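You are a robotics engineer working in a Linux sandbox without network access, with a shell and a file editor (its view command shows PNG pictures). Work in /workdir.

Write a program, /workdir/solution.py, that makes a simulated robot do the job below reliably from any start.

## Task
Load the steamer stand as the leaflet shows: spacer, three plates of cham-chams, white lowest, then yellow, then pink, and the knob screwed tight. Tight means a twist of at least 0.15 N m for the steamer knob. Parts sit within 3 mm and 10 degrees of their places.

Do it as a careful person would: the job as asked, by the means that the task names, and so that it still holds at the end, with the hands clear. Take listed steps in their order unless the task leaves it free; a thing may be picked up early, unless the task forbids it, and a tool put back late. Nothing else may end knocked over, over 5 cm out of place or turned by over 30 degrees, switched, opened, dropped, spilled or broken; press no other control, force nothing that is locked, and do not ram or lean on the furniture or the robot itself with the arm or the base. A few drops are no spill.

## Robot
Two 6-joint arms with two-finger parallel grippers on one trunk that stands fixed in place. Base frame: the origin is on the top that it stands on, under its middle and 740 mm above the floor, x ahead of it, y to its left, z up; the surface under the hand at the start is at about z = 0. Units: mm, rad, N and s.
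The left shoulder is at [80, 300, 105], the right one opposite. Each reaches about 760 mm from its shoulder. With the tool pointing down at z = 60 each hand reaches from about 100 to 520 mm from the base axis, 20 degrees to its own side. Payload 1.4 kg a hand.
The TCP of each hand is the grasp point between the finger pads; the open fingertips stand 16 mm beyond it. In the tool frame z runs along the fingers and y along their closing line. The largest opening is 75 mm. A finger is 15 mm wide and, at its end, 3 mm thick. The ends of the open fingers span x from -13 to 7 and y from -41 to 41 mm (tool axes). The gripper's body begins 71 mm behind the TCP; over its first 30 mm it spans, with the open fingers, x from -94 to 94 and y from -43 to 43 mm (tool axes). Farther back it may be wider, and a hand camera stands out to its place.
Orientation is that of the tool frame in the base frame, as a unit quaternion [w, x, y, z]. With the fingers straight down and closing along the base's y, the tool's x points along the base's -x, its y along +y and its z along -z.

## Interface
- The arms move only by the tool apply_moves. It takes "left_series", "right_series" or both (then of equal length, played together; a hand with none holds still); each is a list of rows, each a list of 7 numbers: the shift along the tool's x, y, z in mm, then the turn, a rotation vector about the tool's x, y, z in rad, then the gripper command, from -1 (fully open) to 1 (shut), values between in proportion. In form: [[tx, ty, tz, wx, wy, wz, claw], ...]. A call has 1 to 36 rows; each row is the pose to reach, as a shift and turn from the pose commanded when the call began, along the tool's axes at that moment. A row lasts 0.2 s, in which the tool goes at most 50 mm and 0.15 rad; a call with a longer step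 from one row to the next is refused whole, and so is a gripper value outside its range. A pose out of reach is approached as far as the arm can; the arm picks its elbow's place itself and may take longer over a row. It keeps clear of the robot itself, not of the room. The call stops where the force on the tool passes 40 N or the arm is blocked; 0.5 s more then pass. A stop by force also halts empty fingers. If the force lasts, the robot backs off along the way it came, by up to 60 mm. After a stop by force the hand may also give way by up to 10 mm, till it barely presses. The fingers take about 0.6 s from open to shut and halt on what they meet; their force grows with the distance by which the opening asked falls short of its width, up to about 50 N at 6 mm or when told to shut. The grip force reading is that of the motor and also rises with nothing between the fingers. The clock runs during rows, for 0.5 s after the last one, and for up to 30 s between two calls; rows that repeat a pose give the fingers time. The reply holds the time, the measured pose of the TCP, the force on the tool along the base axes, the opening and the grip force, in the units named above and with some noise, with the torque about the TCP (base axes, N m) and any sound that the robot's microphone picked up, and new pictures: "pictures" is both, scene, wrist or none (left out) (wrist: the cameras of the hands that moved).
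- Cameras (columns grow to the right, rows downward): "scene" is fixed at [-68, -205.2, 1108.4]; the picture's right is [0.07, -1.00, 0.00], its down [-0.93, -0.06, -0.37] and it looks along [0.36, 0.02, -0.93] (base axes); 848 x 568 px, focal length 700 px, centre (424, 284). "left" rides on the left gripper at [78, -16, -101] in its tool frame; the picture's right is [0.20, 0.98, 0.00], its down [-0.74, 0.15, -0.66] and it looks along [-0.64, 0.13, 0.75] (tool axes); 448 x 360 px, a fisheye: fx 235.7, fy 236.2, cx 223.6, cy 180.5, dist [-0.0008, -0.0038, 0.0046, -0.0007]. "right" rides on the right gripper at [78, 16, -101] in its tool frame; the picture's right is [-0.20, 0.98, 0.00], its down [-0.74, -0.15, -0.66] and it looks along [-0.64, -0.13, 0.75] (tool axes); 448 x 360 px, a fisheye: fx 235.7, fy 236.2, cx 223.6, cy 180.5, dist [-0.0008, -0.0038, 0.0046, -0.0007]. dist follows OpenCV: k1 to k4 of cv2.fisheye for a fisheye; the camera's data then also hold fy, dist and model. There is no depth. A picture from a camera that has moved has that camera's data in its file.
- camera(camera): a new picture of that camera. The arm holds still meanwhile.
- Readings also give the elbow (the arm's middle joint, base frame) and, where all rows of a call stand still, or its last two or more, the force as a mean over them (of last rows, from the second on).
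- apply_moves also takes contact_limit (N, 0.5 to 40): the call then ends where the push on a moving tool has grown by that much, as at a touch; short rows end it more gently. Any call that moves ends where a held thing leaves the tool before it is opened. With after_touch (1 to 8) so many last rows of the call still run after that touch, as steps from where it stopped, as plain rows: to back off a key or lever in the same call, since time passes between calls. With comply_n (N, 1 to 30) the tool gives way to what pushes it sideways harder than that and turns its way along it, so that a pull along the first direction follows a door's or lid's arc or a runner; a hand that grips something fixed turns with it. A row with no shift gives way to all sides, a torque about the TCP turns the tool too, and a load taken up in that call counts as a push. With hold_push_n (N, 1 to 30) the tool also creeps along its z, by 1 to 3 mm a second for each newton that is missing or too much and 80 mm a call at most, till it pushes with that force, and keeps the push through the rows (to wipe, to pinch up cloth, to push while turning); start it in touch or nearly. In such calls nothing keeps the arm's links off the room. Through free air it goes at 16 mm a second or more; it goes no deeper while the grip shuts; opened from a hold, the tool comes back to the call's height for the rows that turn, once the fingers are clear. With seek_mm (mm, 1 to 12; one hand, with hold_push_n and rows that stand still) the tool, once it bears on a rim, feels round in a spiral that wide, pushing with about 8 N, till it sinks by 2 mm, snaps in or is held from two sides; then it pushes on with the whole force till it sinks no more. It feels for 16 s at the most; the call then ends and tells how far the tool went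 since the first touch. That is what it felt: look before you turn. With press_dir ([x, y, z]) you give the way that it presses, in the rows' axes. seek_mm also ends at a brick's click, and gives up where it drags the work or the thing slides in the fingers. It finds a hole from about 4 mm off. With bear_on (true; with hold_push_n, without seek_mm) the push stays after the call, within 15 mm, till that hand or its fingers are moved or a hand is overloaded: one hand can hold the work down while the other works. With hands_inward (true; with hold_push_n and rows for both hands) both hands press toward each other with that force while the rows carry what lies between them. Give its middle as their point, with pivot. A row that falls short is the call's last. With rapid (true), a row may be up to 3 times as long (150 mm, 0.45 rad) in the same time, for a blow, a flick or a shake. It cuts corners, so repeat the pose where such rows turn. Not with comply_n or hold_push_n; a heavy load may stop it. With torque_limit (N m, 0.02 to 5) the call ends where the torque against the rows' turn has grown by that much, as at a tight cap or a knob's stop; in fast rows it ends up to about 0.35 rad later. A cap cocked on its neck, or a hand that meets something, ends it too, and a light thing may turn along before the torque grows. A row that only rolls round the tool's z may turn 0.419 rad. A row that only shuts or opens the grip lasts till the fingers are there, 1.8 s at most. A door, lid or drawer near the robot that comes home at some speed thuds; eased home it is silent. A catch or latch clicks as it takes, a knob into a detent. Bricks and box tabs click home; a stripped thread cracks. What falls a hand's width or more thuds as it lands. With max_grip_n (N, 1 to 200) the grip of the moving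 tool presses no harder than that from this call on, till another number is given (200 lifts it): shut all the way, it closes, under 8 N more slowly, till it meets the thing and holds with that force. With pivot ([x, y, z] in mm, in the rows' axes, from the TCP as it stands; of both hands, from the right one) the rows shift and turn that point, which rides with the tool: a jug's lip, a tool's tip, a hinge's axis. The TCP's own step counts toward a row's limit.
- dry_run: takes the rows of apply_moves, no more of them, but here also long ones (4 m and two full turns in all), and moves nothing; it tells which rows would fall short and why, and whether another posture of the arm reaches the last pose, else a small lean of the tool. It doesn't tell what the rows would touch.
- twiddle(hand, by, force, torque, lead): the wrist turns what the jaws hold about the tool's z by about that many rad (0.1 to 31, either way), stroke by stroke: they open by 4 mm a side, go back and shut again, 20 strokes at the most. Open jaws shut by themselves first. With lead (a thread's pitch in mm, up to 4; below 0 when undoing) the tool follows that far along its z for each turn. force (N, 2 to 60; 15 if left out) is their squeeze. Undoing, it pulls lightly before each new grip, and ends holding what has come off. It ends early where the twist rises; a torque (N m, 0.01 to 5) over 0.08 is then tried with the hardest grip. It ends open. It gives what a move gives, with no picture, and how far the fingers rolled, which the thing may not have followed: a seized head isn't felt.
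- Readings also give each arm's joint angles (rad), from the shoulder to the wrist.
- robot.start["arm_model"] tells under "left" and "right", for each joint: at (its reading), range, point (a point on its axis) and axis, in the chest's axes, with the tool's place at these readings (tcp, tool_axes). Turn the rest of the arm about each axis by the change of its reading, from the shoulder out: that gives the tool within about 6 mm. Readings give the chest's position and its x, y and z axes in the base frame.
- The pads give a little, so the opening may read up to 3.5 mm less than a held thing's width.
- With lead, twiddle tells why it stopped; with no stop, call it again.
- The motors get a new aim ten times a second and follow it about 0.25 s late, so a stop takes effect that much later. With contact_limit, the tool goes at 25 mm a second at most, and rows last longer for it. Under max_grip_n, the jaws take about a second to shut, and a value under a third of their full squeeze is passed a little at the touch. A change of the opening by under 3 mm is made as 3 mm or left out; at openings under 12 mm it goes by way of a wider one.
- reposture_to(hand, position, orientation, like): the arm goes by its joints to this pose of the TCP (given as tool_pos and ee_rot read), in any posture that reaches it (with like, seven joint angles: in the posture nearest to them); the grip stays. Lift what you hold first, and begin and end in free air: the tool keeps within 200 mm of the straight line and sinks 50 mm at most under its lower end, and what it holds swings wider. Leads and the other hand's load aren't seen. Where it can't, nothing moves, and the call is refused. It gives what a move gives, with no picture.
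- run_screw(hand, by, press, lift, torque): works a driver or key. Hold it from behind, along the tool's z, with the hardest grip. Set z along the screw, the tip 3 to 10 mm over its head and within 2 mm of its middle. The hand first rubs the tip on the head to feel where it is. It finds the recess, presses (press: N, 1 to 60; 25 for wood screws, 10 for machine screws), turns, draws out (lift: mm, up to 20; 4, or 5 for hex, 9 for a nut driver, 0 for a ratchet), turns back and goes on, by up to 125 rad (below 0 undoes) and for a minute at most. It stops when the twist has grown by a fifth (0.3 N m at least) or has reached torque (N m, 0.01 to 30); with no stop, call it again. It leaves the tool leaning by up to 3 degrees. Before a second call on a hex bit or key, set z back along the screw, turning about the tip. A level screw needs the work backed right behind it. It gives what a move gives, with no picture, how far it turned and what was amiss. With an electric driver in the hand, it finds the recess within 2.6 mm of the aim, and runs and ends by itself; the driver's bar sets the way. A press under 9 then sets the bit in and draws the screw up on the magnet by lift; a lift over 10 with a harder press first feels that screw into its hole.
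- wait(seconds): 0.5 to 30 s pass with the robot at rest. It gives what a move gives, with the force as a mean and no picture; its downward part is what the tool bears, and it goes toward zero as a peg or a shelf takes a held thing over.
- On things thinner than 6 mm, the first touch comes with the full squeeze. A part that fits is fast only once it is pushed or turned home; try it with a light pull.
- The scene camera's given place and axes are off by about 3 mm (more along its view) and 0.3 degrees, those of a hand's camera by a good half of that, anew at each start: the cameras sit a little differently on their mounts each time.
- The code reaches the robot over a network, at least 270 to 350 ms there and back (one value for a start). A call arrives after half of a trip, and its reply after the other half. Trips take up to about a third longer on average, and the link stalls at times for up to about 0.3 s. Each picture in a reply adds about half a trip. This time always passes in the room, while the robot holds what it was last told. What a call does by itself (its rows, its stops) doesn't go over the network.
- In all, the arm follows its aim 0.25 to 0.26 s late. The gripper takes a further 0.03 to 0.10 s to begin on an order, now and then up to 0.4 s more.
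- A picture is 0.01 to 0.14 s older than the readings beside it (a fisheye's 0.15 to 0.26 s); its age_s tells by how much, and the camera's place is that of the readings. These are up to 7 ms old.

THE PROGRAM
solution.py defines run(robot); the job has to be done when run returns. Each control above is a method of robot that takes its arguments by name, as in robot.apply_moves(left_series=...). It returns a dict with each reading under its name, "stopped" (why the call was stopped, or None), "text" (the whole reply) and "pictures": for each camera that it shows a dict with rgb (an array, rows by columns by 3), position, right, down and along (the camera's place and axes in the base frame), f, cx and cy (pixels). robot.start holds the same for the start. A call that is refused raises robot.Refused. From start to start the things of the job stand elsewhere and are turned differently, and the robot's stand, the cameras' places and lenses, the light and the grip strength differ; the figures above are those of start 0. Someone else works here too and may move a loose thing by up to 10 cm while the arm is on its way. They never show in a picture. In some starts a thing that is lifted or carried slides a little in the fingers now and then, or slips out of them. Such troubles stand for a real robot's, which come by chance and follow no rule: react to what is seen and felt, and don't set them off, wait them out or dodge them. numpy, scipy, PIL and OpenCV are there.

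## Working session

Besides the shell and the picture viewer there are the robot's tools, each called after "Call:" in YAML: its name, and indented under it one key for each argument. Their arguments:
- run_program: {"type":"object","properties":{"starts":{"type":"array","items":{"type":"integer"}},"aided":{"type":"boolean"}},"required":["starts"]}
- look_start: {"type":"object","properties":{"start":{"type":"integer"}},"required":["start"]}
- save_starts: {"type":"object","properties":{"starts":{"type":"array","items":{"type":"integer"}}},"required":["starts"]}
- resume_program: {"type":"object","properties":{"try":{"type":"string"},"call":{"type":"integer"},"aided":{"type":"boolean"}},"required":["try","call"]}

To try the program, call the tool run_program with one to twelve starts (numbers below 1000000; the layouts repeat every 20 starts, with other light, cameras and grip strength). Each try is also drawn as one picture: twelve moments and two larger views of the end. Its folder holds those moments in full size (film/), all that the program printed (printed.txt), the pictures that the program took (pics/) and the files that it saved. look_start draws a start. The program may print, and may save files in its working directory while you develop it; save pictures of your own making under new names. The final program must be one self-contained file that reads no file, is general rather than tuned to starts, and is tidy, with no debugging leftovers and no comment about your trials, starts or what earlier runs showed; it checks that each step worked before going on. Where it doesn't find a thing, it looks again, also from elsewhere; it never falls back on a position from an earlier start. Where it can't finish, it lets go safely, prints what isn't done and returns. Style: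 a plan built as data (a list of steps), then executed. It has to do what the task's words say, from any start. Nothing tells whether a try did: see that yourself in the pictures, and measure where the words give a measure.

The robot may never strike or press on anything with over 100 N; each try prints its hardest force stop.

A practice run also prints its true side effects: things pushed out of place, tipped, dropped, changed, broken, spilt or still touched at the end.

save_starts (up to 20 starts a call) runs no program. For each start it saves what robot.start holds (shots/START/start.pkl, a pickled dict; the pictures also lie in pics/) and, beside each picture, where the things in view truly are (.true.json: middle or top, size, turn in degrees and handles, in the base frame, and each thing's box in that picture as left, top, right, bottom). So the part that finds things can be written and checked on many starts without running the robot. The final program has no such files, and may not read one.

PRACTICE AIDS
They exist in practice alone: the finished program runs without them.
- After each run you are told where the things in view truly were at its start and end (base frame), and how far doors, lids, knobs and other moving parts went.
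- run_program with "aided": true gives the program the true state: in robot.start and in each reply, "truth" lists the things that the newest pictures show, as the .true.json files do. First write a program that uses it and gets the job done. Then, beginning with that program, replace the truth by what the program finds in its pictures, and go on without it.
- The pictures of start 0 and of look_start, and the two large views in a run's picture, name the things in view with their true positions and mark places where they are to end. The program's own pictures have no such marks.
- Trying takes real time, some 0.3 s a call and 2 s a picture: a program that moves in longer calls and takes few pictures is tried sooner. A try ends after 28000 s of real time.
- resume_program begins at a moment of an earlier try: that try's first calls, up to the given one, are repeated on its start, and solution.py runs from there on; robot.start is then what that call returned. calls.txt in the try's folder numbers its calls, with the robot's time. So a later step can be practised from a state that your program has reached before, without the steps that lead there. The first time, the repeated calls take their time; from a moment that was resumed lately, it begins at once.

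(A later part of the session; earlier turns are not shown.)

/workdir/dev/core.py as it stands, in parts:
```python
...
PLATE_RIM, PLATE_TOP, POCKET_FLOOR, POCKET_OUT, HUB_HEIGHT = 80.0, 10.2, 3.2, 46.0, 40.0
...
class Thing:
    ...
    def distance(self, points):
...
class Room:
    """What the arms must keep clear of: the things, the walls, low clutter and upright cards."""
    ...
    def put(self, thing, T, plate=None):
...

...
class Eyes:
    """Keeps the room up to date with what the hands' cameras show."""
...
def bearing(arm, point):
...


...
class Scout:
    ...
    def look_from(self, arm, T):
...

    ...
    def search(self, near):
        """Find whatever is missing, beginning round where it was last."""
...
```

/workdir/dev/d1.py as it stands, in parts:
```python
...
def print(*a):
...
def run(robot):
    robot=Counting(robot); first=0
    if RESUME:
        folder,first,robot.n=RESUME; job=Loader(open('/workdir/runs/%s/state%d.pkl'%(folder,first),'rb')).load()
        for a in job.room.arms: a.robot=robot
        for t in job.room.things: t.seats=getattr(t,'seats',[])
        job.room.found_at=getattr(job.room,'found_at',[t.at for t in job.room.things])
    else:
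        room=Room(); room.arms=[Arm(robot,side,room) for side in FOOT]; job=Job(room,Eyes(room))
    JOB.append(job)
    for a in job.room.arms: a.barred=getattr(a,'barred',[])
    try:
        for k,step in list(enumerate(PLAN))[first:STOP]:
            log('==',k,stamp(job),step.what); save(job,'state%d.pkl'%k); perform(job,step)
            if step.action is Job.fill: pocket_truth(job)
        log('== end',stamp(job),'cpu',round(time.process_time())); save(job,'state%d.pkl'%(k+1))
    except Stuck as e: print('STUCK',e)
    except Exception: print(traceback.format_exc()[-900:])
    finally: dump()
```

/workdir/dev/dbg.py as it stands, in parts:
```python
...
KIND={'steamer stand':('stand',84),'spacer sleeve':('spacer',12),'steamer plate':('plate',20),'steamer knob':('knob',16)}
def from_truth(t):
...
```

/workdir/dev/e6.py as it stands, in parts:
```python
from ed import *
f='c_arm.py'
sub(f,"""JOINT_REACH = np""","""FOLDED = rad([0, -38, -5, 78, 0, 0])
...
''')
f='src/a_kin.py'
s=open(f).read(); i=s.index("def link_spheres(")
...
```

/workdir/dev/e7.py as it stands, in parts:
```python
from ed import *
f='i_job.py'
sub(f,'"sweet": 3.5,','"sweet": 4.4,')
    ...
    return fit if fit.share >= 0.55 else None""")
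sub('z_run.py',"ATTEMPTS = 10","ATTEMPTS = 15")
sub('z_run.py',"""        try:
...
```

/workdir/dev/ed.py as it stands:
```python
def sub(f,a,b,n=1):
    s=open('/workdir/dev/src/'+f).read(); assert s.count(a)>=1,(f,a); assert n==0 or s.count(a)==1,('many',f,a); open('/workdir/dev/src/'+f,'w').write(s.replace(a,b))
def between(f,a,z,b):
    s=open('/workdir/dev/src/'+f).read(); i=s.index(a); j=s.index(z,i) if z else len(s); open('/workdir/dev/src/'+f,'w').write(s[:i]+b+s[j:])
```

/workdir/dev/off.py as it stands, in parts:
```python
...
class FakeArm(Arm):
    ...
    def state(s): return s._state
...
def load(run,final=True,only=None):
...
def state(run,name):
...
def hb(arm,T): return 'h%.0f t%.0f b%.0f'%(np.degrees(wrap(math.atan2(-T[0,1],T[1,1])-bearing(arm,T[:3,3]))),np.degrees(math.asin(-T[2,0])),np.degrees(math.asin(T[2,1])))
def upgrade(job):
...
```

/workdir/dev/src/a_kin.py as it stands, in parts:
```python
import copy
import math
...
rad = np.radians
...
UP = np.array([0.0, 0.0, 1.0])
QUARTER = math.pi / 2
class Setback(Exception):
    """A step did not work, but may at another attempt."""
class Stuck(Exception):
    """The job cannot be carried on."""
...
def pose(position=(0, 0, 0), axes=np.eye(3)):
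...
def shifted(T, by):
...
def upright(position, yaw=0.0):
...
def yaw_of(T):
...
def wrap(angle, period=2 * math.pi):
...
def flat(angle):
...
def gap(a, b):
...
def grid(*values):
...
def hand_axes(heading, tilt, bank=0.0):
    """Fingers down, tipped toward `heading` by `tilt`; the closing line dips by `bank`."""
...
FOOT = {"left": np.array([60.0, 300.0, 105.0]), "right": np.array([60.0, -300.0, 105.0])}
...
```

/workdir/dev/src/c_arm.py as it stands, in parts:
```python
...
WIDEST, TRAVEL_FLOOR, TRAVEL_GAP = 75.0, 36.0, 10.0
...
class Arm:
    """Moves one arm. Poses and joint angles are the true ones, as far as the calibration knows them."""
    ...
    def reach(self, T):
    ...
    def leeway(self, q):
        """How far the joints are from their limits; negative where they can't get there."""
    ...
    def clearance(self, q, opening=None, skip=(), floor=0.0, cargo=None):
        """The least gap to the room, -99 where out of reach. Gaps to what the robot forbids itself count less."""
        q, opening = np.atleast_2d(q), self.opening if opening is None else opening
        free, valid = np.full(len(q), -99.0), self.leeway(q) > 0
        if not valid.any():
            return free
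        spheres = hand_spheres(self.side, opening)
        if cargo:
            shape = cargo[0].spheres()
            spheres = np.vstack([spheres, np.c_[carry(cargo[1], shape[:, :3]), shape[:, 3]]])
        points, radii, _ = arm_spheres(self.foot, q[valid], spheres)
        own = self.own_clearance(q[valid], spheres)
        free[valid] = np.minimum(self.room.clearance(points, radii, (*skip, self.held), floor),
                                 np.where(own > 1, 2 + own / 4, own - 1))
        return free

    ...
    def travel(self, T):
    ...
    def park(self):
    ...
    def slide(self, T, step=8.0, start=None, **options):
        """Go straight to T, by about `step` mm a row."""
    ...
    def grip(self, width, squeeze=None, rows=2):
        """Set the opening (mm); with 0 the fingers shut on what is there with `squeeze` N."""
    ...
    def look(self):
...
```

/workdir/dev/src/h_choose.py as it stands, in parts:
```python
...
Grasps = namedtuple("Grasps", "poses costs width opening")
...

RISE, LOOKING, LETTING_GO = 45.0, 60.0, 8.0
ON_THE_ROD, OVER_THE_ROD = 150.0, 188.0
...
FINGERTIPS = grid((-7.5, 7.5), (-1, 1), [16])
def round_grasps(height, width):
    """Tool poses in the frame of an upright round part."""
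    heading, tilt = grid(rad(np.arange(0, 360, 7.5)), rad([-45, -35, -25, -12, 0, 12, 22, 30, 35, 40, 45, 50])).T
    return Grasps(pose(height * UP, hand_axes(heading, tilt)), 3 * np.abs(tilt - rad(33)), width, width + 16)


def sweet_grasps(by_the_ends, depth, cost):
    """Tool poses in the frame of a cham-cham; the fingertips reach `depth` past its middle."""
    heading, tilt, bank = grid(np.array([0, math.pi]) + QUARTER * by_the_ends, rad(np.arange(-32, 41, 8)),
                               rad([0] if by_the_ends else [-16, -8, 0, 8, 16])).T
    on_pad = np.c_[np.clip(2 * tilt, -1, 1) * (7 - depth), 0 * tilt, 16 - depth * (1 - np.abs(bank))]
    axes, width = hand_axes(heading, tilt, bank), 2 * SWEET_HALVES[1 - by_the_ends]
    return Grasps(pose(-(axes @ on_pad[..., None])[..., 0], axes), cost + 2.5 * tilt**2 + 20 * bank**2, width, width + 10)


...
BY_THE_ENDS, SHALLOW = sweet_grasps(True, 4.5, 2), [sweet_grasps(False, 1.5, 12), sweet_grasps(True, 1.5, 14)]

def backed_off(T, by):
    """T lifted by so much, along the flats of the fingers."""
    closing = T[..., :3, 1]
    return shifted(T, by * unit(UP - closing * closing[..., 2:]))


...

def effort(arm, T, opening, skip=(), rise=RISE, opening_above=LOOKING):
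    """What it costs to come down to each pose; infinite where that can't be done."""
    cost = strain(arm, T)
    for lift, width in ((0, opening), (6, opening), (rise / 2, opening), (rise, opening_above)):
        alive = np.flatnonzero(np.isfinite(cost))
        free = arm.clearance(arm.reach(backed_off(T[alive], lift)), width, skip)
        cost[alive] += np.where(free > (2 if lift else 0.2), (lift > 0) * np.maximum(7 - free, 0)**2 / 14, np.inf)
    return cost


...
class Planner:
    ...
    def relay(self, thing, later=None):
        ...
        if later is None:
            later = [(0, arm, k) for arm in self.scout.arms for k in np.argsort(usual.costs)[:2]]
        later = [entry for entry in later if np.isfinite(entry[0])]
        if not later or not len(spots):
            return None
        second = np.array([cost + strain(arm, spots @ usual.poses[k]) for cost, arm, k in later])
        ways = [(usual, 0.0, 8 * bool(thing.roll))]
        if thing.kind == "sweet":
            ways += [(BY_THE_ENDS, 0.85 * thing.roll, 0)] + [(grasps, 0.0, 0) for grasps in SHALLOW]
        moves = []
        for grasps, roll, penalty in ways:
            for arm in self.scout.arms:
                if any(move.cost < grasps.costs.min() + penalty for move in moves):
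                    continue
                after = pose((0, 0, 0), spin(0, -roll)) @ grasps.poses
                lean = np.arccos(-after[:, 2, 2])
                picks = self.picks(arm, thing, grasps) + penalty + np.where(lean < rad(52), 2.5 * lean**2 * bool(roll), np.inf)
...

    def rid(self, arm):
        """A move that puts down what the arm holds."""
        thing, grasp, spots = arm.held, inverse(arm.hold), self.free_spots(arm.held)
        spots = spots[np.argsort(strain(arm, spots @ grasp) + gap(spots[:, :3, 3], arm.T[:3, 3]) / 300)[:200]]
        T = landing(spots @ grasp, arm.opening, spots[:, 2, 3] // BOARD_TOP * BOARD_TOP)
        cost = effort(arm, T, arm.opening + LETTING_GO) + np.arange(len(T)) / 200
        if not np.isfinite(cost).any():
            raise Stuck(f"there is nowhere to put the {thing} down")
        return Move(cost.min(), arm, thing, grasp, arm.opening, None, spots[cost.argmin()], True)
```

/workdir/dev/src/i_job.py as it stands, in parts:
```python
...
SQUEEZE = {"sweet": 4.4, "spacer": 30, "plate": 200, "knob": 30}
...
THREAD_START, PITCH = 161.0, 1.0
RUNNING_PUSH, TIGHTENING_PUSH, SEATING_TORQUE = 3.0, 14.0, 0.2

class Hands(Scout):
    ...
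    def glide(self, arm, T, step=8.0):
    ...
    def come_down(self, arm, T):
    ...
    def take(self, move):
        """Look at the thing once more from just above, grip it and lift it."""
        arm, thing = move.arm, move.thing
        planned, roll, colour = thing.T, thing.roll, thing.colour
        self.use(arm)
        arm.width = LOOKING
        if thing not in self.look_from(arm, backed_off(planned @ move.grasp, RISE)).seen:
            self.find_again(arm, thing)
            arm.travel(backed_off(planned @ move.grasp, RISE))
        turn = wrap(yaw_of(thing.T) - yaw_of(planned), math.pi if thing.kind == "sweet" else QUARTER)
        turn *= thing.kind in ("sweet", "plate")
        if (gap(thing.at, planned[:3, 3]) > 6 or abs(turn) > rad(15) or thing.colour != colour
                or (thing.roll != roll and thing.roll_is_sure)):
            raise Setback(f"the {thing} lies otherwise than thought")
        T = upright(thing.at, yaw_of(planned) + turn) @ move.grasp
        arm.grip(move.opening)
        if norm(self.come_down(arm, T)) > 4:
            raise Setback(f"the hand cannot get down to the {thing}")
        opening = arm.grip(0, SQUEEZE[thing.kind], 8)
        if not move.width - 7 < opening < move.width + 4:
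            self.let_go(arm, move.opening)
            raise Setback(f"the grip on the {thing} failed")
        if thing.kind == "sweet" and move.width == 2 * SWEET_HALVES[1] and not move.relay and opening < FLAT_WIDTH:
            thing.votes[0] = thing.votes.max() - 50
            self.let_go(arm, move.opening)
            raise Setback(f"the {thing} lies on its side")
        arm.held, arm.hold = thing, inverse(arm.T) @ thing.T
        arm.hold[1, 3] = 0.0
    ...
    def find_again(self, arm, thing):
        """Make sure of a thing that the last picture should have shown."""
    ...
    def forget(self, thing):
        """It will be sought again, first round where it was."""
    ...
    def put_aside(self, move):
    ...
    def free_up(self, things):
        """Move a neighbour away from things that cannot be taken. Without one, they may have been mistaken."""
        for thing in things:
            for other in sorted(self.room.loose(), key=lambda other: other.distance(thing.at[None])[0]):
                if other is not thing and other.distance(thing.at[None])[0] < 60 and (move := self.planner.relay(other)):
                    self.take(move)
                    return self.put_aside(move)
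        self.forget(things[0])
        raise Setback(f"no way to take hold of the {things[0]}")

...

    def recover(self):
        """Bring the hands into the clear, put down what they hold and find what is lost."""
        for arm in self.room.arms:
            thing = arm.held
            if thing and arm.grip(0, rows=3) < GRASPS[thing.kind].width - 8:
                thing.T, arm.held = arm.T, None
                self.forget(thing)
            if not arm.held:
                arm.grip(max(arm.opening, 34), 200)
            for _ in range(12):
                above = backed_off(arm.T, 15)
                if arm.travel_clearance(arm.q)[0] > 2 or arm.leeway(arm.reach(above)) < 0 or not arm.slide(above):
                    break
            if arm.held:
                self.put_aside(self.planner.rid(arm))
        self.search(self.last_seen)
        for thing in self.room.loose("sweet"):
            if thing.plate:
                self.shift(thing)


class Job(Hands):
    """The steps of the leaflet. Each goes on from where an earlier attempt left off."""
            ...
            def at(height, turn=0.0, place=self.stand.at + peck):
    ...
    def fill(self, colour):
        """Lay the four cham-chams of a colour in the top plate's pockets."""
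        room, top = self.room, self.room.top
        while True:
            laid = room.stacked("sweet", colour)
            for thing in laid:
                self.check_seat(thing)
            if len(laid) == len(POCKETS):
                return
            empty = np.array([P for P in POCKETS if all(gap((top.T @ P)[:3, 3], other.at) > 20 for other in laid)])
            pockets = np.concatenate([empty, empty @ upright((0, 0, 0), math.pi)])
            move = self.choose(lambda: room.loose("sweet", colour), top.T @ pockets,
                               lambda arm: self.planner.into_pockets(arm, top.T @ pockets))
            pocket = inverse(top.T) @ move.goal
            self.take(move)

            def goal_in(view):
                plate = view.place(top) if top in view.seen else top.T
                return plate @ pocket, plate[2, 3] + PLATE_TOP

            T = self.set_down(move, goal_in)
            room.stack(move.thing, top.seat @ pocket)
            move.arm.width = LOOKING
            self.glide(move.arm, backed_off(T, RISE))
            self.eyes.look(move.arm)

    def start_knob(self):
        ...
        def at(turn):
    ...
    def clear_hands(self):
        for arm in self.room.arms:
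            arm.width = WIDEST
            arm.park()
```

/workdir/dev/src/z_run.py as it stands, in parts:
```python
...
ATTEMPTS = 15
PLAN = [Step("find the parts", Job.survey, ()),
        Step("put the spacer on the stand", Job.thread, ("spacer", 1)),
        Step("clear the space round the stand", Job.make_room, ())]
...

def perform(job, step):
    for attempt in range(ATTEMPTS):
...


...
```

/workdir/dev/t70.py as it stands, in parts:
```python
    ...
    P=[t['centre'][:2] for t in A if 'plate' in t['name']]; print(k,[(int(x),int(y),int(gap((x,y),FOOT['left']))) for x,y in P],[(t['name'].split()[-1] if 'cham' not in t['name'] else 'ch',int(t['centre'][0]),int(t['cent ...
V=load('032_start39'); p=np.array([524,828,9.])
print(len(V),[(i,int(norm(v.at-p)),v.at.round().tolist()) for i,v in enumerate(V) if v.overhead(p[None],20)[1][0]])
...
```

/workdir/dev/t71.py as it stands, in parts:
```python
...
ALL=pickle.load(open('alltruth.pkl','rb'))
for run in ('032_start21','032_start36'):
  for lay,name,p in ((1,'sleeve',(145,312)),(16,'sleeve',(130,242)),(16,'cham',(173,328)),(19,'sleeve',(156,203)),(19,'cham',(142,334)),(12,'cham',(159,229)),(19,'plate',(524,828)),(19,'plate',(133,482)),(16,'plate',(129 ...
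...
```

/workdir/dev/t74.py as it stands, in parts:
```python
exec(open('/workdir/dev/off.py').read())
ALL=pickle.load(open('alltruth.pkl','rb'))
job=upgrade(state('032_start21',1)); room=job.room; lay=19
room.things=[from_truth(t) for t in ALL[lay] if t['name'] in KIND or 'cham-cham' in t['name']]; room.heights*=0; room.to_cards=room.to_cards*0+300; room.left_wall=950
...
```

```bash
cd /workdir/dev; cp -r src src_bak7; cat > e1.py <<'EOF'
exec(open('ed.py').read())
# openings on the way
sub('c_arm.py','''q, opening = np.atleast_2d(q), self.opening if opening is None else opening''','''q, opening = np.atleast_2d(q), opening or self.width or self.opening''')
sub('h_choose.py','RISE, LOOKING, LETTING_GO = 45.0, 60.0, 8.0','RISE, LOOKING, PEEPING, LETTING_GO = 45.0, 60.0, 44.0, 8.0')
sub('h_choose.py','rad([-45, -35, -25, -12, 0, 12,','rad([-45, -35, -30, -25, -18, -12, 0, 12,')
sub('h_choose.py','''def effort(arm, T, opening, skip=(), rise=RISE, opening_above=LOOKING):''','''def looking_width(arm, T):
    """How far the fingers open so that the camera sees between them."""
    return LOOKING if arm.clearance(arm.reach(T), LOOKING)[0] > 3 else PEEPING


def effort(arm, T, opening, skip=(), rise=RISE, opening_above=PEEPING):''')
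sub('h_choose.py','''(rise / 2, opening), (rise, opening_above)):''','''(rise / 2, opening), (rise, max(opening, opening_above))):''')
between('h_choose.py','def sweet_grasps','def backed_off','''def sweet_grasps(skews, width, opening, depth, cost):
    """Tool poses in the frame of a cham-cham, with the closing line `skews` degrees off square to its length.
    The fingertips reach `depth` past its middle."""
    half, skew, tilt, bank = rad(grid((0, 180), skews, np.arange(-32, 41, 8), [0] if any(skews) else [-16, -8, 0, 8, 16])).T
    on_pad = np.c_[np.clip(2 * tilt, -1, 1) * (7 - depth), 0 * tilt, 16 - depth * (1 - np.abs(bank))]
    axes = hand_axes(half + skew, tilt, bank)
    return Grasps(pose(-(axes @ on_pad[..., None])[..., 0], axes), cost + 2.5 * tilt**2 + 20 * bank**2, width, opening)


GRASPS = {"spacer": round_grasps(21, 18), "plate": round_grasps(33, 18), "knob": round_grasps(29, 32),
          "sweet": sweet_grasps([0], 24, 34, 4.5, 0)}
BY_THE_ENDS = sweet_grasps([90], 46, 56, 4.5, 2)
MAKESHIFTS = [sweet_grasps([0], 24, 34, 1.5, 12), sweet_grasps([90], 46, 56, 1.5, 14),
              sweet_grasps([-20, 20], 27, 40, 4.5, 15), sweet_grasps([-35, 35], 30, 44, 4.5, 20),
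              sweet_grasps([-55, -45, 45, 55], 36, 48, 4.5, 24)]


''')
sub('h_choose.py','for grasps in SHALLOW]','for grasps in MAKESHIFTS]')
sub('h_choose.py','''    def rid(self, arm):''','''    def tow(self, plate):
        """An arm, a pose with its shut fingers in a pocket, and a shift that brings the plate nearer to it."""
        offers, others = [], [thing for thing in self.room.things if thing is not plate]
        for arm in self.scout.arms:
            toward = bearing(arm, plate.at)
            pocket, heading, tilt = grid(yaw_of(plate.T) + QUARTER * np.arange(4), rad([-15, 0, 15]), rad([30, 36, 42, 48])).T
            axes = hand_axes(toward + heading, tilt)
            T = pose(plate.at + 56 * flat(pocket) + POCKET_FLOOR * UP - axes @ FINGERTIPS[-1] * (1, 1, 1), axes)
            cost = effort(arm, T, 1, [plate]) + 9 * np.abs(wrap(pocket - toward + math.pi))
            for turn, length in grid(rad(np.arange(-45, 46, 15)), (70, 100, 130)):
                shift = -length * flat(toward + turn)
                way = plate.at + np.linspace(0.2, 1, 5)[:, None] * shift + 5 * UP
                if min(thing.distance(way).min() for thing in others) > PLATE_RIM + 3:
                    total = cost + effort(arm, shifted(T, shift), 1, [plate]) + gap(way[-1], FOOT[arm.side]) / 20
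                    offers.append((total.min(), arm, T[total.argmin()], shift))
        return min((offer for offer in offers if np.isfinite(offer[0])), key=lambda offer: offer[0], default=[0])[1:]

    def rid(self, arm):''')
sub('h_choose.py','axes @ FINGERTIPS[-1] * (1, 1, 1), axes)','axes @ (FINGERTIPS[-1] * (1, 0, 1)), axes)')
sub('i_job.py','''        arm.width = LOOKING
        if thing not in self.look_from(arm, backed_off(planned @ move.grasp, RISE)).seen:
            self.find_again(arm, thing)
            arm.travel(backed_off(planned @ move.grasp, RISE))''','''        above = backed_off(planned @ move.grasp, RISE)
        arm.width = max(looking_width(arm, above), move.opening)
        if thing not in self.look_from(arm, above).seen:
            self.find_again(arm, thing)
            arm.travel(above)''')
sub('i_job.py','''        if not move.width - 7 < opening < move.width + 4:''','''        if not GRASPS[thing.kind].width - 7 < opening < move.opening - 5:''')
sub('i_job.py','''        arm.width = LOOKING
        self.glide(arm, backed_off(T, RISE))
        self.eyes.look(arm)

    def shift''','''        self.look_back(arm, T)

    def look_back(self, arm, T):
        """Rise from where a thing was set down, and look at it."""
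        arm.width = looking_width(arm, backed_off(T, RISE))
        self.glide(arm, backed_off(T, RISE))
        return self.eyes.look(arm)

    def tow(self, plate, arm, T, shift):
        """Hook the shut fingers into a pocket of a plate that is too far off, and draw it nearer."""
        planned = plate.T
        arm.width = LOOKING
        if plate not in self.look_from(arm, backed_off(T, RISE)).seen:
            self.find_again(arm, plate)
            arm.travel(backed_off(T, RISE))
        if gap(plate.at, planned[:3, 3]) > 6 or abs(wrap(yaw_of(plate.T) - yaw_of(planned), QUARTER)) > rad(8):
            raise Setback("the plate lies otherwise than thought")
        arm.grip(0, SQUEEZE["sweet"], 5)
        self.come_down(arm, T)
        arm.slide(shifted(T, shift), 5, T, push=TOWING_PUSH)
        self.glide(arm, shifted(T, shift + RISE * UP))
        arm.grip(LOOKING, 200)
        plate.T = shifted(planned, shift)
        self.forget(plate)
        self.eyes.look(arm)

    def shift''')
sub('i_job.py','''            move.arm.width = LOOKING
            self.glide(move.arm, backed_off(T, RISE))
            self.eyes.look(move.arm)
''','''            self.look_back(move.arm, T)
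''')
sub('i_job.py','RUNNING_PUSH, TIGHTENING_PUSH, SEATING_TORQUE = 3.0, 14.0, 0.2','TOWING_PUSH, RUNNING_PUSH, TIGHTENING_PUSH, SEATING_TORQUE = 2.0, 3.0, 14.0, 0.2')
sub('i_job.py','''        """Move a neighbour away from things that cannot be taken. Without one, they may have been mistaken."""
        for thing in things:
''','''        """Help things that cannot be taken: tow them or move a neighbour away. Failing that, doubt them."""
        for thing in things:
            if thing.kind == "plate" and min(gap(thing.at, foot) for foot in FOOT.values()) > 550:
                if towing := self.planner.tow(thing):
                    return self.tow(thing, *towing)
''')
between('i_job.py','    def recover(self):','        for arm in self.room.arms:\n            thing = arm.held','''    def get_clear(self):
        """Bring the hands into the clear and put down what they hold."""
''')
sub('i_job.py','''                self.put_aside(self.planner.rid(arm))
        self.search(self.last_seen)''','''                self.put_aside(self.planner.rid(arm))

    def recover(self):
        """After a setback: empty the hands, find what is lost and take stray cham-chams off the plates."""
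        self.get_clear()
        self.search(self.last_seen)''')
sub('i_job.py','''            arm.width = WIDEST
            arm.park()''','''            arm.width = 0 if arm.held else WIDEST
            arm.park()''')
between('z_run.py','def perform','ZZZZ','') if 0 else None
s=open('src/z_run.py').read(); s=s[:s.index('def perform')]+'''def perform(job, step, setbacks):
    for attempt in range(ATTEMPTS):
        try:
            if attempt:
                job.recover()
            return step.action(job, *step.arguments)
        except setbacks as setback:
            print(f"{step.what}: {setback}")
    raise Stuck("too many setbacks")


def run(robot):
    room = Room()
    room.arms = [Arm(robot, side, room) for side in FOOT]
    job, setbacks = Job(room, Eyes(room)), (Setback, robot.Refused, np.linalg.LinAlgError)
    for done, step in enumerate(PLAN):
        try:
            perform(job, step, setbacks)
        except Stuck as stuck:
            for action in (job.get_clear, job.clear_hands):
                with contextlib.suppress(Stuck, *setbacks):
                    action()
            print(f"Giving up ({stuck}). Not done:", "; ".join(step.what for step in PLAN[done:]))
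            return
    print("Done.")
'''
open('src/z_run.py','w').write(s)
sub('a_kin.py','import copy','import contextlib\nimport copy')
EOF
python3 e1.py; sed -i 's/perform(job,step)$/perform(job,step,(Setback,robot.Refused))/' d1.py; grep -n "perform" d1.py; python3 build.py dbg.py d1.py; time python3 t71.py
```

```text
79:            log('==',k,stamp(job),step.what); save(job,'state%d.pkl'%k); perform(job,step,(Setback,robot.Refused))
1 spacer (145, 312) n4 left h36 t-18 b0 w18 cost 5.6 -> [208. 312.] own 5 own 3 in 2 out 4 0.4s
16 spacer (130, 242) n20 left h32 t-18 b0 w18 cost 4.3 -> [156. 208.] own 11 own 10 in 2 out 4 0.3s
16 white cham-cham (173, 328) n20 left h-48 t-0 b-8 w24 cost 0.5 -> [208. 338.] own 20 own 17 in 2 out 3 0.5s
19 spacer (156, 203) n218 left h-82 t30 b0 w18 cost 0.3 -> [156. 182.] own 20 own 10 in 2 out 3 0.6s
19 yellow cham-cham (142, 334) n0 left h49 t-24 b0 w30 cost 24.1 -> [234. 338.] own 1 own 2 in 2 out 3 0.3s
12 pink cham-cham (159, 229) n9 left h2 t-16 b8 w24 cost 1.0 -> [182. 208.] own 12 own 22 in 2 out 3 0.3s
19 plate (524, 828) n0 0.0s
19 plate (133, 482) n397 left h81 t35 b0 w18 cost 0.1 -> [130. 494.] own 61 own 75 in 2 out 4 0.8s
16 plate (129, 471) n386 left h68 t35 b0 w18 cost 0.2 -> [130. 494.] own 52 own 62 in 2 out 4 0.8s
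14 plate (212, 255) n354 left h45 t35 b0 w18 cost 0.3 -> [260. 286.] own 27 own 36 in 2 out 3 0.6s
1 spacer (145, 312) n3 left h44 t-25 b0 w18 cost 6.6 -> [234. 338.] own 9 own 1 in 2 out 4 0.4s
16 spacer (130, 242) n20 left h32 t-18 b0 w18 cost 4.8 -> [156. 208.] own 12 own 9 in 2 out 4 0.4s
16 white cham-cham (173, 328) n17 left h-48 t-0 b-8 w24 cost 1.0 -> [208. 338.] own 19 own 16 in 2 out 4 0.3s
19 spacer (156, 203) n218 left h-82 t30 b0 w18 cost 0.7 -> [156. 182.] own 21 own 12 in 2 out 3 0.5s
19 yellow cham-cham (142, 334) n0 left h49 t-24 b0 w30 cost 24.4 -> [234. 338.] own 2 own 4 in 2 out 3 0.3s
12 pink cham-cham (159, 229) n11 left h2 t-16 b8 w24 cost 1.3 -> [182. 208.] own 14 own 24 in 2 out 3 0.3s
19 plate (524, 828) n0 0.0s
19 plate (133, 482) n398 left h81 t35 b0 w18 cost 0.6 -> [130. 494.] own 62 own 77 in 2 out 3 0.9s
16 plate (129, 471) n395 left h53 t35 b0 w18 cost 0.7 -> [130. 494.] own 54 own 66 in 2 out 3 0.9s
14 plate (212, 255) n356 left h45 t35 b0 w18 cost 0.8 -> [260. 286.] own 26 own 33 in 2 out 3 0.5s
real	0m10.269s
user	0m9.560s
sys	0m0.284s
```

```bash
cd /workdir/dev; cat > e2.py <<'EOF'
exec(open('ed.py').read())
sub('i_job.py','< opening < move.opening - 5:','< opening < move.width + 4:')
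sub('h_choose.py','[-20, 20], 27, 40','[-20, 20], 28, 40'); sub('h_choose.py','[-35, 35], 30, 44','[-35, 35], 33, 44'); sub('h_choose.py','45, 55], 36, 48','45, 55], 39, 48')
EOF
python3 e2.py; python3 build.py dbg.py d1.py; cat > t75.py <<'EOF'
exec(open('/workdir/dev/off.py').read())
ALL=pickle.load(open('alltruth.pkl','rb'))
for run in ('032_start21','032_start36','032_start39'):
  try: job=upgrade(state(run,1))
  except Exception as e: print(e); continue
  for lay,p in ((19,(524,828)),):
    room=job.room; room.things=[from_truth(t) for t in ALL[lay] if t['name'] in KIND or 'cham-cham' in t['name']]; room.heights*=0; room.to_cards=room.to_cards*0+300; room.left_wall=920; room.found_at=[t.at for t in room.things]
    for t in room.things: room.put(t,t.T); t.votes[0]=50
    th=min(room.things,key=lambda t:gap(t.at,p)); t0=time.time()
    for yaw in (-72,-50,-30,-10):
      th.T=upright(th.at,rad(yaw)); r=job.planner.tow(th)
      print(yaw, r and (r[0].side,hb(r[0],r[1]),r[1][:3,3].round(),r[2].round(),r[0].leeway(r[0].reach(r[1]))),'%.1f'%(time.time()-t0))
print([(str(t),t.at.round()) for t in room.things if t.kind!='sweet'])
EOF
python3 t75.py; python3 - <<'EOF'
import pickle
ALL=pickle.load(open('/workdir/dev/alltruth.pkl','rb'))
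import numpy as np
for l in range(20):
    print(l,[(t['centre'][:2],int(np.hypot(t['centre'][0]-60,t['centre'][1]-300))) for t in ALL[l] if 'plate' in t['name'] and np.hypot(t['centre'][0]-60,abs(t['centre'][1])-300)>560],end=' ')
EOF
```

```text
-72 ('left', 'h-3 t48 b0', array([466., 806.,  19.]), array([-86., -98.,  -0.]), np.float64(0.39247482841235204)) 0.4
-50 ('left', 'h-16 t48 b0', array([475., 788.,  19.]), array([-86., -98.,  -0.]), np.float64(0.40683388972950363)) 0.7
-30 ('left', 'h-14 t48 b0', array([490., 776.,  19.]), array([-86., -98.,  -0.]), np.float64(0.41900149155460875)) 1.1
-10 ('left', 'h3 t48 b0', array([510., 768.,  19.]), array([-86., -98.,  -0.]), np.float64(0.39910106443821514)) 1.4
-72 ('left', 'h-3 t48 b0', array([466., 806.,  19.]), array([-86., -98.,  -0.]), np.float64(0.42414724685682526)) 0.4
-50 ('left', 'h-16 t48 b0', array([475., 788.,  19.]), array([-86., -98.,  -0.]), np.float64(0.4370324626896025)) 0.7
-30 ('left', 'h-14 t48 b0', array([490., 776.,  19.]), array([-86., -98.,  -0.]), np.float64(0.4502525689177439)) 1.1
-10 ('left', 'h-13 t48 b0', array([509., 769.,  19.]), array([-86., -98.,  -0.]), np.float64(0.38588916697953746)) 1.4
[Errno 2] No such file or directory: '/workdir/runs/032_start39/state1.pkl'
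[('stand', array([390., 380.,   0.])), ('spacer', array([156., 203.,   0.])), ('plate', array([133., 482.,   0.])), ('plate', array([524., 828.,   0.])), ('plate', array([591., 503.,   0.]))]
0 [] 1 [] 2 [] 3 [] 4 [([606.0, 69.0], 592)] 5 [] 6 [] 7 [] 8 [] 9 [] 10 [([592.0, 482.0], 562)] 11 [] 12 [] 13 [([600.0, -34.0], 634)] 14 [] 15 [] 16 [([359.0, 824.0], 603)] 17 [([591.0, -63.0], 643)] 18 [] 19 [([524.0, 828.0], 702), ([591.0, 503.0], 568)] 
```

Call:
run_program:
  starts: [59,41,56,52]
  aided: true

```text
start 59: the program ran to its end; ended at 1994 s after 798 calls; force stops 0; side effects: none; picture: runs/035_start59/film.png
truly, at the start (base frame, mm): steamer stand middle [390.0, 380.0, 84.0], turned -85.0 degrees; spacer sleeve middle [156.0, 203.0, 12.0], turned 165.0 degrees; steamer plate middle [133.0, 482.0, 20.0], turned -173.0 degrees; white cham-cham middle [496.0, 103.0, 11.0], turned -70.0 degrees; white cham-cham middle [197.0, 84.0, 10.0], turned -179.0 degrees; white cham-cham middle [368.0, -33.0, 10.0], turned -88.0 degrees; white cham-cham middle [199.0, 283.0, 10.0], turned -172.0 degrees; steamer plate middle [524.0, 828.0, 20.0], turned -72.0 degrees; yellow cham-cham middle [325.0, 36.0, 22.0], turned -51.0 degrees; yellow cham-cham middle [287.0, 237.0, 22.0], turned 64.0 degrees; yellow cham-cham middle [142.0, 334.0, 10.0], turned -72.0 degrees; yellow cham-cham middle [500.0, 210.0, 12.0], turned -94.0 degrees; steamer plate middle [591.0, 503.0, 20.0], turned -65.0 degrees; pink cham-cham middle [426.0, 97.0, 22.0], turned 105.0 degrees; pink cham-cham middle [223.0, 181.0, 10.0], turned 75.0 degrees; pink cham-cham middle [264.0, 398.0, 10.0], turned 17.0 degrees
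truly, at the end (base frame, mm): steamer stand middle [392.0, 385.0, 84.0], turned -149.0 degrees; steamer plate middle [392.0, 386.0, 55.0], turned 30.0 degrees; white cham-cham middle [353.0, 363.0, 50.0], turned 31.0 degrees; white cham-cham middle [417.0, 345.0, 48.0], turned 119.0 degrees; steamer plate middle [392.0, 386.0, 135.0], turned -150.0 degrees; yellow cham-cham middle [416.0, 345.0, 88.0], turned -61.0 degrees; yellow cham-cham middle [353.0, 364.0, 89.0], turned -149.0 degrees; steamer plate middle [392.0, 386.0, 95.0], turned -150.0 degrees; pink cham-cham middle [368.0, 426.0, 128.0], turned 120.0 degrees; pink cham-cham middle [353.0, 362.0, 129.0], turned 31.0 degrees; pink cham-cham middle [432.0, 410.0, 128.0], turned 30.0 degrees; pink cham-cham middle [415.0, 346.0, 128.0], turned -61.0 degrees; steamer knob middle [392.0, 386.0, 171.0], turned -74.0 degrees; pot lid middle [208.0, -165.0, 10.0], turned 90.0 degrees; garnish tin middle [373.0, -420.0, 30.0], turned -90.0 degrees; tin cover middle [403.0, -175.0, 18.0], turned -90.0 degrees
put the spacer on the stand: a pose is out of the left arm's reach
lay the yellow cham-chams in it: the hand cannot get down to the yellow cham-cham
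lay the yellow cham-chams in it: the left hand was held up
lay the yellow cham-chams in it: the left hand was held up
lay the yellow cham-chams in it: the left hand was held up

start 41: the program ran to its end; ended at 1598 s after 725 calls; force stops 0; side effects: none; picture: runs/035_start41/film.png
truly, at the start (base frame, mm): steamer stand middle [356.0, 259.0, 84.0], turned -91.0 degrees; spacer sleeve middle [145.0, 312.0, 12.0], turned 127.0 degrees; steamer plate middle [208.0, 446.0, 20.0], turned -67.0 degrees; white cham-cham middle [238.0, 241.0, 10.0], turned -85.0 degrees; white cham-cham middle [382.0, 163.0, 10.0], turned -168.0 degrees; white cham-cham middle [181.0, 198.0, 10.0], turned -115.0 degrees; white cham-cham middle [497.0, 52.0, 15.0], turned 155.0 degrees; steamer plate middle [318.0, 695.0, 20.0], turned 71.0 degrees; yellow cham-cham middle [166.0, 104.0, 10.0], turned -2.0 degrees; yellow cham-cham middle [506.0, -40.0, 10.0], turned 137.0 degrees; yellow cham-cham middle [208.0, -120.0, 10.0], turned -88.0 degrees; yellow cham-cham middle [259.0, 23.0, 22.0], turned 12.0 degrees; steamer plate middle [553.0, 455.0, 20.0], turned -41.0 degrees; pink cham-cham middle [188.0, 45.0, 10.0], turned 149.0 degrees; pink cham-cham middle [410.0, -55.0, 22.0], turned -48.0 degrees; pink cham-cham middle [414.0, 22.0, 22.0], turned -89.0 degrees
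truly, at the end (base frame, mm): steamer stand middle [360.0, 254.0, 84.0], turned -84.0 degrees; steamer plate middle [361.0, 255.0, 55.0], turned -175.0 degrees; white cham-cham middle [314.0, 250.0, 48.0], turned -174.0 degrees; steamer plate middle [361.0, 255.0, 135.0], turned 6.0 degrees; yellow cham-cham middle [365.0, 208.0, 89.0], turned -84.0 degrees; yellow cham-cham middle [314.0, 249.0, 88.0], turned 6.0 degrees; steamer plate middle [360.0, 254.0, 95.0], turned -84.0 degrees; pink cham-cham middle [366.0, 209.0, 129.0], turned 96.0 degrees; pink cham-cham middle [314.0, 249.0, 128.0], turned 6.0 degrees; pink cham-cham middle [408.0, 259.0, 128.0], turned 4.0 degrees; pink cham-cham middle [356.0, 300.0, 127.0], turned -85.0 degrees; raisin pot middle [484.0, -728.0, 18.0], turned -79.0 degrees; cashew pot middle [413.0, -772.0, 18.0], turned -90.0 degrees; coconut pot middle [423.0, -699.0, 18.0], turned -81.0 degrees; pistachio pot middle [413.0, -855.0, 18.0], turned -90.0 degrees; tin leaflet middle [652.0, -520.0, 133.0], turned -90.0 degrees
lay the white cham-chams in it: the white cham-cham is not where it was
set the knob on the stud: the right hand was held up
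set the knob on the stud: the right hand was held up
set the knob on the stud: the hand cannot get down to the knob
set the knob on the stud: the hand cannot get down to the knob
set the knob on the stud: no way to take hold of the knob
set the knob on the stud: the right hand was held up
set the knob on the stud: no way to take hold of the knob
set the knob on the stud: no way to take hold of the knob
set the knob on the stud: the grip on the knob failed
set the knob on the stud: the grip on the knob failed
set the knob on the stud: the grip on the knob failed
set the knob on the stud: the grip on the knob failed
set the knob on the stud: the grip on the knob failed
set the knob on the stud: the knob lies otherwise than thought
set the knob on the stud: the knob lies otherwise than thought
STUCK too many setbacks

start 56: the program ran to its end; ended at 2025 s after 844 calls; force stops 0; side effects: none; picture: runs/035_start56/film.png
truly, at the start (base frame, mm): steamer stand middle [383.0, 380.0, 84.0], turned -90.0 degrees; spacer sleeve middle [130.0, 242.0, 12.0], turned 97.0 degrees; steamer plate middle [129.0, 471.0, 20.0], turned 106.0 degrees; white cham-cham middle [173.0, 328.0, 10.0], turned -34.0 degrees; white cham-cham middle [233.0, -27.0, 10.0], turned -86.0 degrees; white cham-cham middle [184.0, 73.0, 10.0], turned 150.0 degrees; white cham-cham middle [500.0, 149.0, 12.0], turned 50.0 degrees; steamer plate middle [359.0, 824.0, 20.0], turned -163.0 degrees; yellow cham-cham middle [508.0, 221.0, 10.0], turned 61.0 degrees; yellow cham-cham middle [512.0, 317.0, 10.0], turned 72.0 degrees; yellow cham-cham middle [419.0, 110.0, 22.0], turned 112.0 degrees; yellow cham-cham middle [435.0, 275.0, 10.0], turned 114.0 degrees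; steamer plate middle [541.0, 584.0, 20.0], turned -133.0 degrees; pink cham-cham middle [362.0, 164.0, 22.0], turned 91.0 degrees; pink cham-cham middle [188.0, 159.0, 10.0], turned 42.0 degrees; pink cham-cham middle [383.0, 273.0, 10.0], turned -90.0 degrees
truly, at the end (base frame, mm): steamer stand middle [383.0, 391.0, 84.0], turned 134.0 degrees; steamer plate middle [383.0, 391.0, 55.0], turned -136.0 degrees; white cham-cham middle [350.0, 357.0, 48.0], turned -137.0 degrees; steamer plate middle [383.0, 392.0, 135.0], turned -46.0 degrees; yellow cham-cham middle [416.0, 357.0, 87.0], turned 134.0 degrees; yellow cham-cham middle [351.0, 358.0, 88.0], turned -134.0 degrees; steamer plate middle [383.0, 391.0, 95.0], turned 44.0 degrees; pink cham-cham middle [351.0, 358.0, 128.0], turned 45.0 degrees; pink cham-cham middle [416.0, 423.0, 128.0], turned 45.0 degrees; pink cham-cham middle [352.0, 425.0, 129.0], turned 134.0 degrees; pink cham-cham middle [415.0, 357.0, 128.0], turned -46.0 degrees; steamer knob middle [383.0, 391.0, 171.0], turned -41.0 degrees; pot lid middle [208.0, -250.0, 10.0], turned 90.0 degrees; pot lid middle [208.0, -165.0, 10.0], turned 90.0 degrees; garnish tin middle [373.0, -420.0, 30.0], turned -90.0 degrees; tin cover middle [403.0, -175.0, 18.0], turned -90.0 degrees
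lay the white cham-chams in it: the white cham-cham lies on its side
lay the yellow cham-chams in it: a yellow cham-cham does not sit in its pocket
lay the yellow cham-chams in it: a yellow cham-cham does not sit in its pocket
lay the yellow cham-chams in it: the left arm was held up on its way

start 52: the program ran to its end; ended at 1771 s after 721 calls; force stops 0; side effects: none; picture: runs/035_start52/film.png
truly, at the start (base frame, mm): steamer stand middle [358.0, 237.0, 84.0], turned -117.0 degrees; spacer sleeve middle [537.0, 298.0, 12.0], turned -63.0 degrees; steamer plate middle [163.0, 488.0, 20.0], turned -180.0 degrees; white cham-cham middle [363.0, 101.0, 22.0], turned 80.0 degrees; white cham-cham middle [294.0, -129.0, 10.0], turned -53.0 degrees; white cham-cham middle [299.0, 22.0, 22.0], turned 124.0 degrees; white cham-cham middle [210.0, -111.0, 10.0], turned -32.0 degrees; steamer plate middle [390.0, 704.0, 20.0], turned -1.0 degrees; yellow cham-cham middle [184.0, -16.0, 10.0], turned 150.0 degrees; yellow cham-cham middle [230.0, 82.0, 12.0], turned 71.0 degrees; yellow cham-cham middle [206.0, 147.0, 10.0], turned 28.0 degrees; yellow cham-cham middle [445.0, 92.0, 22.0], turned -19.0 degrees; steamer plate middle [444.0, 445.0, 20.0], turned 94.0 degrees; pink cham-cham middle [159.0, 229.0, 10.0], turned -34.0 degrees; pink cham-cham middle [405.0, -132.0, 10.0], turned 30.0 degrees; pink cham-cham middle [508.0, 83.0, 10.0], turned -58.0 degrees
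truly, at the end (base frame, mm): steamer stand middle [359.0, 242.0, 84.0], turned -141.0 degrees; steamer plate middle [359.0, 242.0, 95.0], turned 128.0 degrees; white cham-cham middle [323.0, 211.0, 50.0], turned 39.0 degrees; white cham-cham middle [389.0, 204.0, 48.0], turned -53.0 degrees; steamer plate middle [359.0, 242.0, 135.0], turned -51.0 degrees; yellow cham-cham middle [325.0, 215.0, 91.0], turned -139.0 degrees; yellow cham-cham middle [388.0, 205.0, 88.0], turned -51.0 degrees; steamer plate middle [360.0, 241.0, 55.0], turned 39.0 degrees; pink cham-cham middle [395.0, 271.0, 128.0], turned -140.0 degrees; pink cham-cham middle [325.0, 214.0, 129.0], turned 42.0 degrees; pink cham-cham middle [329.0, 278.0, 128.0], turned -50.0 degrees; pink cham-cham middle [389.0, 207.0, 128.0], turned -50.0 degrees; steamer knob middle [359.0, 242.0, 171.0], turned -142.0 degrees; tin cover middle [403.0, -275.0, 18.0], turned -90.0 degrees; garnish tin middle [373.0, -520.0, 30.0], turned -90.0 degrees
lay the white cham-chams in it: the white cham-cham is not where it was
```

```bash
cd /workdir/runs; grep -v "^   down\|^   height\|opening\|in hand" 035_start59/log.txt | cut -c1-210 | grep -v "knob 1[56]"
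```

```text
== 0 [0 v0 t0] find the parts
== 1 [90 v39 t283] put the spacer on the stand
[90 v39 t283] take left spacer at [157. 203.  -0.]  h-68 t40 b0 -> [389. 379. 150.] h-18 t40 b0 w18 cost 3.7
   [92] left hand out of reach, approached as far as the arm can: row 30 (row 30: the arm would meet the robot's body; short by 3.0 mm and 0.017 rad)
!! [93 v39 t304] put the spacer on the stand: a pose is out of the left arm's reach
[97 v39 t310] take left spacer at [157. 203.  -0.]  h-61 t30 b0 -> [389. 379. 150.] h-11 t30 b0 w18 cost 3.7
[109 v42 t342] stack [389.2 379.2  -0.4] y3 TRUE [390. 380.   0.] y-85 t0
[124 v45 t377] stack [389.5 379.   -0. ] y83 TRUE [390. 380.   0.] y-85 t0
== 2 [124 v45 t377] clear the space round the stand
== 3 [124 v45 t377] put plate 1 on the stand
[129 v47 t393] stack [389.6 379.2  -0. ] y83 TRUE [390. 380.   0.] y-85 t0
[129 v47 t393] take left plate at [134. 481.   0.]  h37 t45 b0 -> [389. 379. 150.] h-13 t45 b0 w18 cost 1.4
[156 v51 t458] stack [389.3 379.7   0.1] y-94 TRUE [390. 380.  35.] y86 t0
== 4 [156 v51 t458] lay the white cham-chams in it
[164 v54 t492] take left white cham-cham at [198.  84.  10.] [  0. -30. -29. -53.] h57 t-8 b0 -> [386. 334.  48.] h-100 t-8 b0 w24 cost 0.0
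[181 v57 t532] take left white cham-cham at [199. 283.  10.] [  0. -33. -59. -23.] h16 t-0 b8 -> [436. 376.  48.] h-15 t-0 b8 w24 cost 1.0
[196 v60 t564] take left white cham-cham askew at [495. 103.  13.] [0. 0. 0. 0.] h-48 t24 b-8 -> [442. 182.  22.] h93 t24 b-8 w24 cost 4.6 RELAY
   v62 put [443.2 184.   22. ] [ 25. -14. -13. -19.] TRUE [443. 184.  22.] y74 t0
[216 v63 t606] take left white cham-cham at [443. 184.  22.] [  0. -39. -38. -44.] h91 t-8 b-8 -> [393. 425.  48.] h65 t-8 b-8 w24 cost 0.5
[238 v68 t657] take left white cham-cham at [368. -33.  11.] [  0. -16. -50. -57.] h-41 t40 b0 -> [344. 383.  48.] h-20 t40 b0 w24 cost 1.2
   pocket 0 [-0.9 -0.6 -0.2] y0 t0
   pocket 2 [-0.9 -0.6  0.8] y0 t0
   pocket 1 [ 1.1 -0.5 -0.2] y-1 t0
   pocket 3 [1.  0.5 0.8] y-1 t0
== 5 [253 v71 t692] put plate 2 on the stand
[257 v73 t704] stack [389.6 379.5   0.3] y-94 TRUE [390. 380.  35.] y87 t0
[257 v73 t704] take left plate at [591. 501.  -0.]  h4 t35 b0 -> [390. 380. 150.] h-17 t35 b0 w18 cost 0.1
[284 v77 t761] stack [389.5 379.3   0. ] y-4 TRUE [390. 380.  75.] y-94 t0
== 6 [284 v77 t761] lay the yellow cham-chams in it
[284 v77 t761] take left yellow cham-cham at [287. 237.  22.] [   0.  -30. -105.  -78.] h80 t16 b0 -> [435. 376.  88.] h-15 t16 b0 w24 cost 0.2
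[305 v81 t801] take left yellow cham-cham at [326.  35.  22.] [  0. -23. -32. -47.] h-6 t16 b0 -> [344. 383.  88.] h-20 t16 b0 w24 cost 0.2
[320 v84 t833] take left yellow cham-cham askew at [499. 210.  14.] [0. 0. 0. 0.] h96 t-0 b0 -> [442. 182.  22.] h77 t-0 b0 w24 cost 3.5 RELAY
   v87 put [442.1 183.8  22. ] [-20. -20. -20.   0.] TRUE [441. 183.  24.] y-120 t90
[342 v88 t873] take left yellow cham-cham at [442. 184.  22.] [-20. -20. -20.   0.] h-13 t40 b0 -> [390. 182.  22.] h-99 t-36 b-0 w46 cost 7.7 RELAY
   v90 put [388.3 178.7  22. ] [ -3.   0.  -0. -20.] TRUE [388. 179.  22.] y150 t180
[365 v93 t929] take left yellow cham-cham at [388. 179.  24.] [  0. -14. -12. -24.] h-10 t16 b0 -> [392. 425.  88.] h66 t16 b0 w24 cost 0.2
[386 v97 t972] take left yellow cham-cham at [142. 334.  10.] [  0. -43. -37. -32.] h86 t-15 b16 -> [208. 338.  10.] h-74 t-15 b16 w24 cost 21.8 RELAY
   [391] left hand out of reach, approached as far as the arm can: row 2 (row 2: the arm would meet the robot's body; short by 6.0 mm and 0.0 rad)
   [393] left hand out of reach, approached as far as the arm can: row 1 (row 1: the arm would meet the robot's body; short by 13.0 mm and 0.0 rad)
   [395] left hand out of reach, approached as far as the arm can: row 1 (row 1: the arm would meet the robot's body; short by 14.0 mm and 0.0 rad)
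   [397] left hand out of reach, approached as far as the arm can: row 1 (row 1: the arm would meet the robot's body; short by 15.0 mm and 0.0 rad)
   [399] left hand out of reach, approached as far as the arm can: row 1 (row 1: the arm would meet the robot's body; short by 16.0 mm and 0.0 rad)
!! [400 v98 t992] lay the yellow cham-chams in it: the hand cannot get down to the yellow cham-cham
[404 v98 t997] take left yellow cham-cham at [142. 334.  10.] [  0. -61. -35. -50.] h50 t-24 b0 -> [208. 338.  10.] h-108 t-24 b0 w33 cost 26.3 RELAY
   [409] left hand out of reach, approached as far as the arm can: row 4 (row 4: the arm would meet the robot's body; short by 9.0 mm and 0.0 rad)
!! [410 v99 t1008] lay the yellow cham-chams in it: the left hand was held up
[414 v99 t1013] take left yellow cham-cham at [142. 334.  10.] [  0. -59. -33. -67.] h50 t-16 b0 -> [208. 338.  10.] h-109 t-16 b0 w33 cost 26.5 RELAY
   [419] left hand out of reach, approached as far as the arm can: row 4 (row 4: the arm would meet the robot's body; short by 6.0 mm and 0.0 rad)
!! [420 v100 t1023] lay the yellow cham-chams in it: the left hand was held up
[424 v100 t1028] take left yellow cham-cham at [142. 334.  10.] [  0. -57. -34. -86.] h49 t-32 b0 -> [208. 338.  10.] h-108 t-32 b0 w33 cost 26.8 RELAY
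   [429] left hand out of reach, approached as far as the arm can: row 3 (row 3: the arm would meet the robot's body; short by 3.0 mm and 0.0 rad)
!! [430 v101 t1039] lay the yellow cham-chams in it: the left hand was held up
[434 v101 t1044] take left yellow cham-cham at [142. 334.  10.] [   0.  -55.  -30. -102.] h39 t-32 b0 -> [208. 338.  10.] h-103 t-32 b0 w39 cost 31.5 RELAY
   v103 put [207.6 338.   10. ] [ -2.  -1.   0. -20.] TRUE [207. 338.  10.] y135 t0
[456 v106 t1097] take left yellow cham-cham at [207. 338.  12.] [ -4. -30.   0. -60.] h31 t24 b0 -> [208. 338.  10.] h104 t-16 b-0 w46 cost 7.7 RELAY
   v108 put [206.5 339.8  10. ] [-12.   0.  -7. -16.] TRUE [206. 340.  12.] y-149 t47
[479 v110 t1141] take left yellow cham-cham at [207. 339.  12.] [-24.   0. -20. -15.] h105 t-16 b0 -> [208. 338.  10.] h-46 t24 b0 w46 cost 6.0 RELAY
   v112 put [206.4 337.8  10. ] [ -0. -20.  -2.   0.] TRUE [206. 338.  10.] y59 t0
[499 v115 t1190] take left yellow cham-cham at [206. 338.  10.] [  0. -25. -29. -36.] h46 t-0 b8 -> [387. 334.  88.] h-99 t-0 b8 w24 cost 0.4
   pocket 3 [-0.   1.4 -0.2] y-2 t0
   pocket 1 [-0.9 -0.6 -0.2] y-1 t0
   pocket 0 [-0.9 -1.6  0.8] y0 t0
   pocket 2 [ 1.   0.5 -0.2] y-1 t180
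== 7 [516 v118 t1226] put plate 3 on the stand
[536 v123 t1282] stack [389.7 378.9   0.2] y-3 TRUE [390. 380.  75.] y-93 t0
[536 v123 t1282] take left plate at [445. 753.   0.]  h-23 t40 b0 -> [390. 379. 150.] h-16 t40 b0 w18 cost 0.4
[565 v127 t1337] stack [389.5 379.    0.1] y-3 TRUE [390. 380. 115.] y-93 t0
== 8 [565 v127 t1337] lay the pink cham-chams in it
[565 v127 t1337] take left pink cham-cham at [427.  97.  22.] [  0. -44. -63. -34.] h-45 t16 b0 -> [344. 381. 128.] h-19 t16 b0 w24 cost 0.2
[583 v130 t1375] take left pink cham-cham at [216. -35.  10.] [  0. -27. -31. -32.] h42 t24 b0 -> [435. 377. 128.] h-15 t24 b0 w24 cost 0.4
[601 v134 t1414] take left pink cham-cham at [223. 181.  10.] [  0. -54. -50. -71.] h-69 t-8 b8 -> [387. 333. 128.] h-99 t-8 b8 w24 cost 1.0
[616 v137 t1448] take left pink cham-cham at [264. 397.  10.] [  0. -40. -57. -61.] h-10 t40 b-8 -> [392. 425. 128.] h67 t40 b-8 w24 cost 1.7
   pocket 3 [ 1.   0.5 -0.2] y-1 t0
   pocket 0 [0.  0.4 0.8] y1 t0
   pocket 2 [ 1.   1.5 -0.2] y0 t0
== 9 [636 v141 t1493] set the knob on the stud
[636 v141 t1493] take left knob at [285. 325.   0.]  h23 t40 b0 -> [389. 379. 150.] h13 t40 b0 w32 cost 0.6
[651 v144 t1523] stack [389.4 379.1   0.2] y-3 TRUE [390. 380. 115.] y-93 t0
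== 10 [658 v145 t1538] screw the knob tight
   strokes left tilt 46 [-55.  55.]
[662 v147 t1547] stack [389.3 379.1   0.2] y-3 TRUE [390. 380. 115.] y-93 t0
   [784] stopped in row 17 (left hand): the torque grew by the amount asked; the commanded pose is now the measured one
   [791] stopped in row 15 (left hand): the torque grew by the amount asked; the commanded pose is now the measured one
== 11 [797 v168 t1988] take the hands away
== end [798 v168 t1993] cpu 56
```

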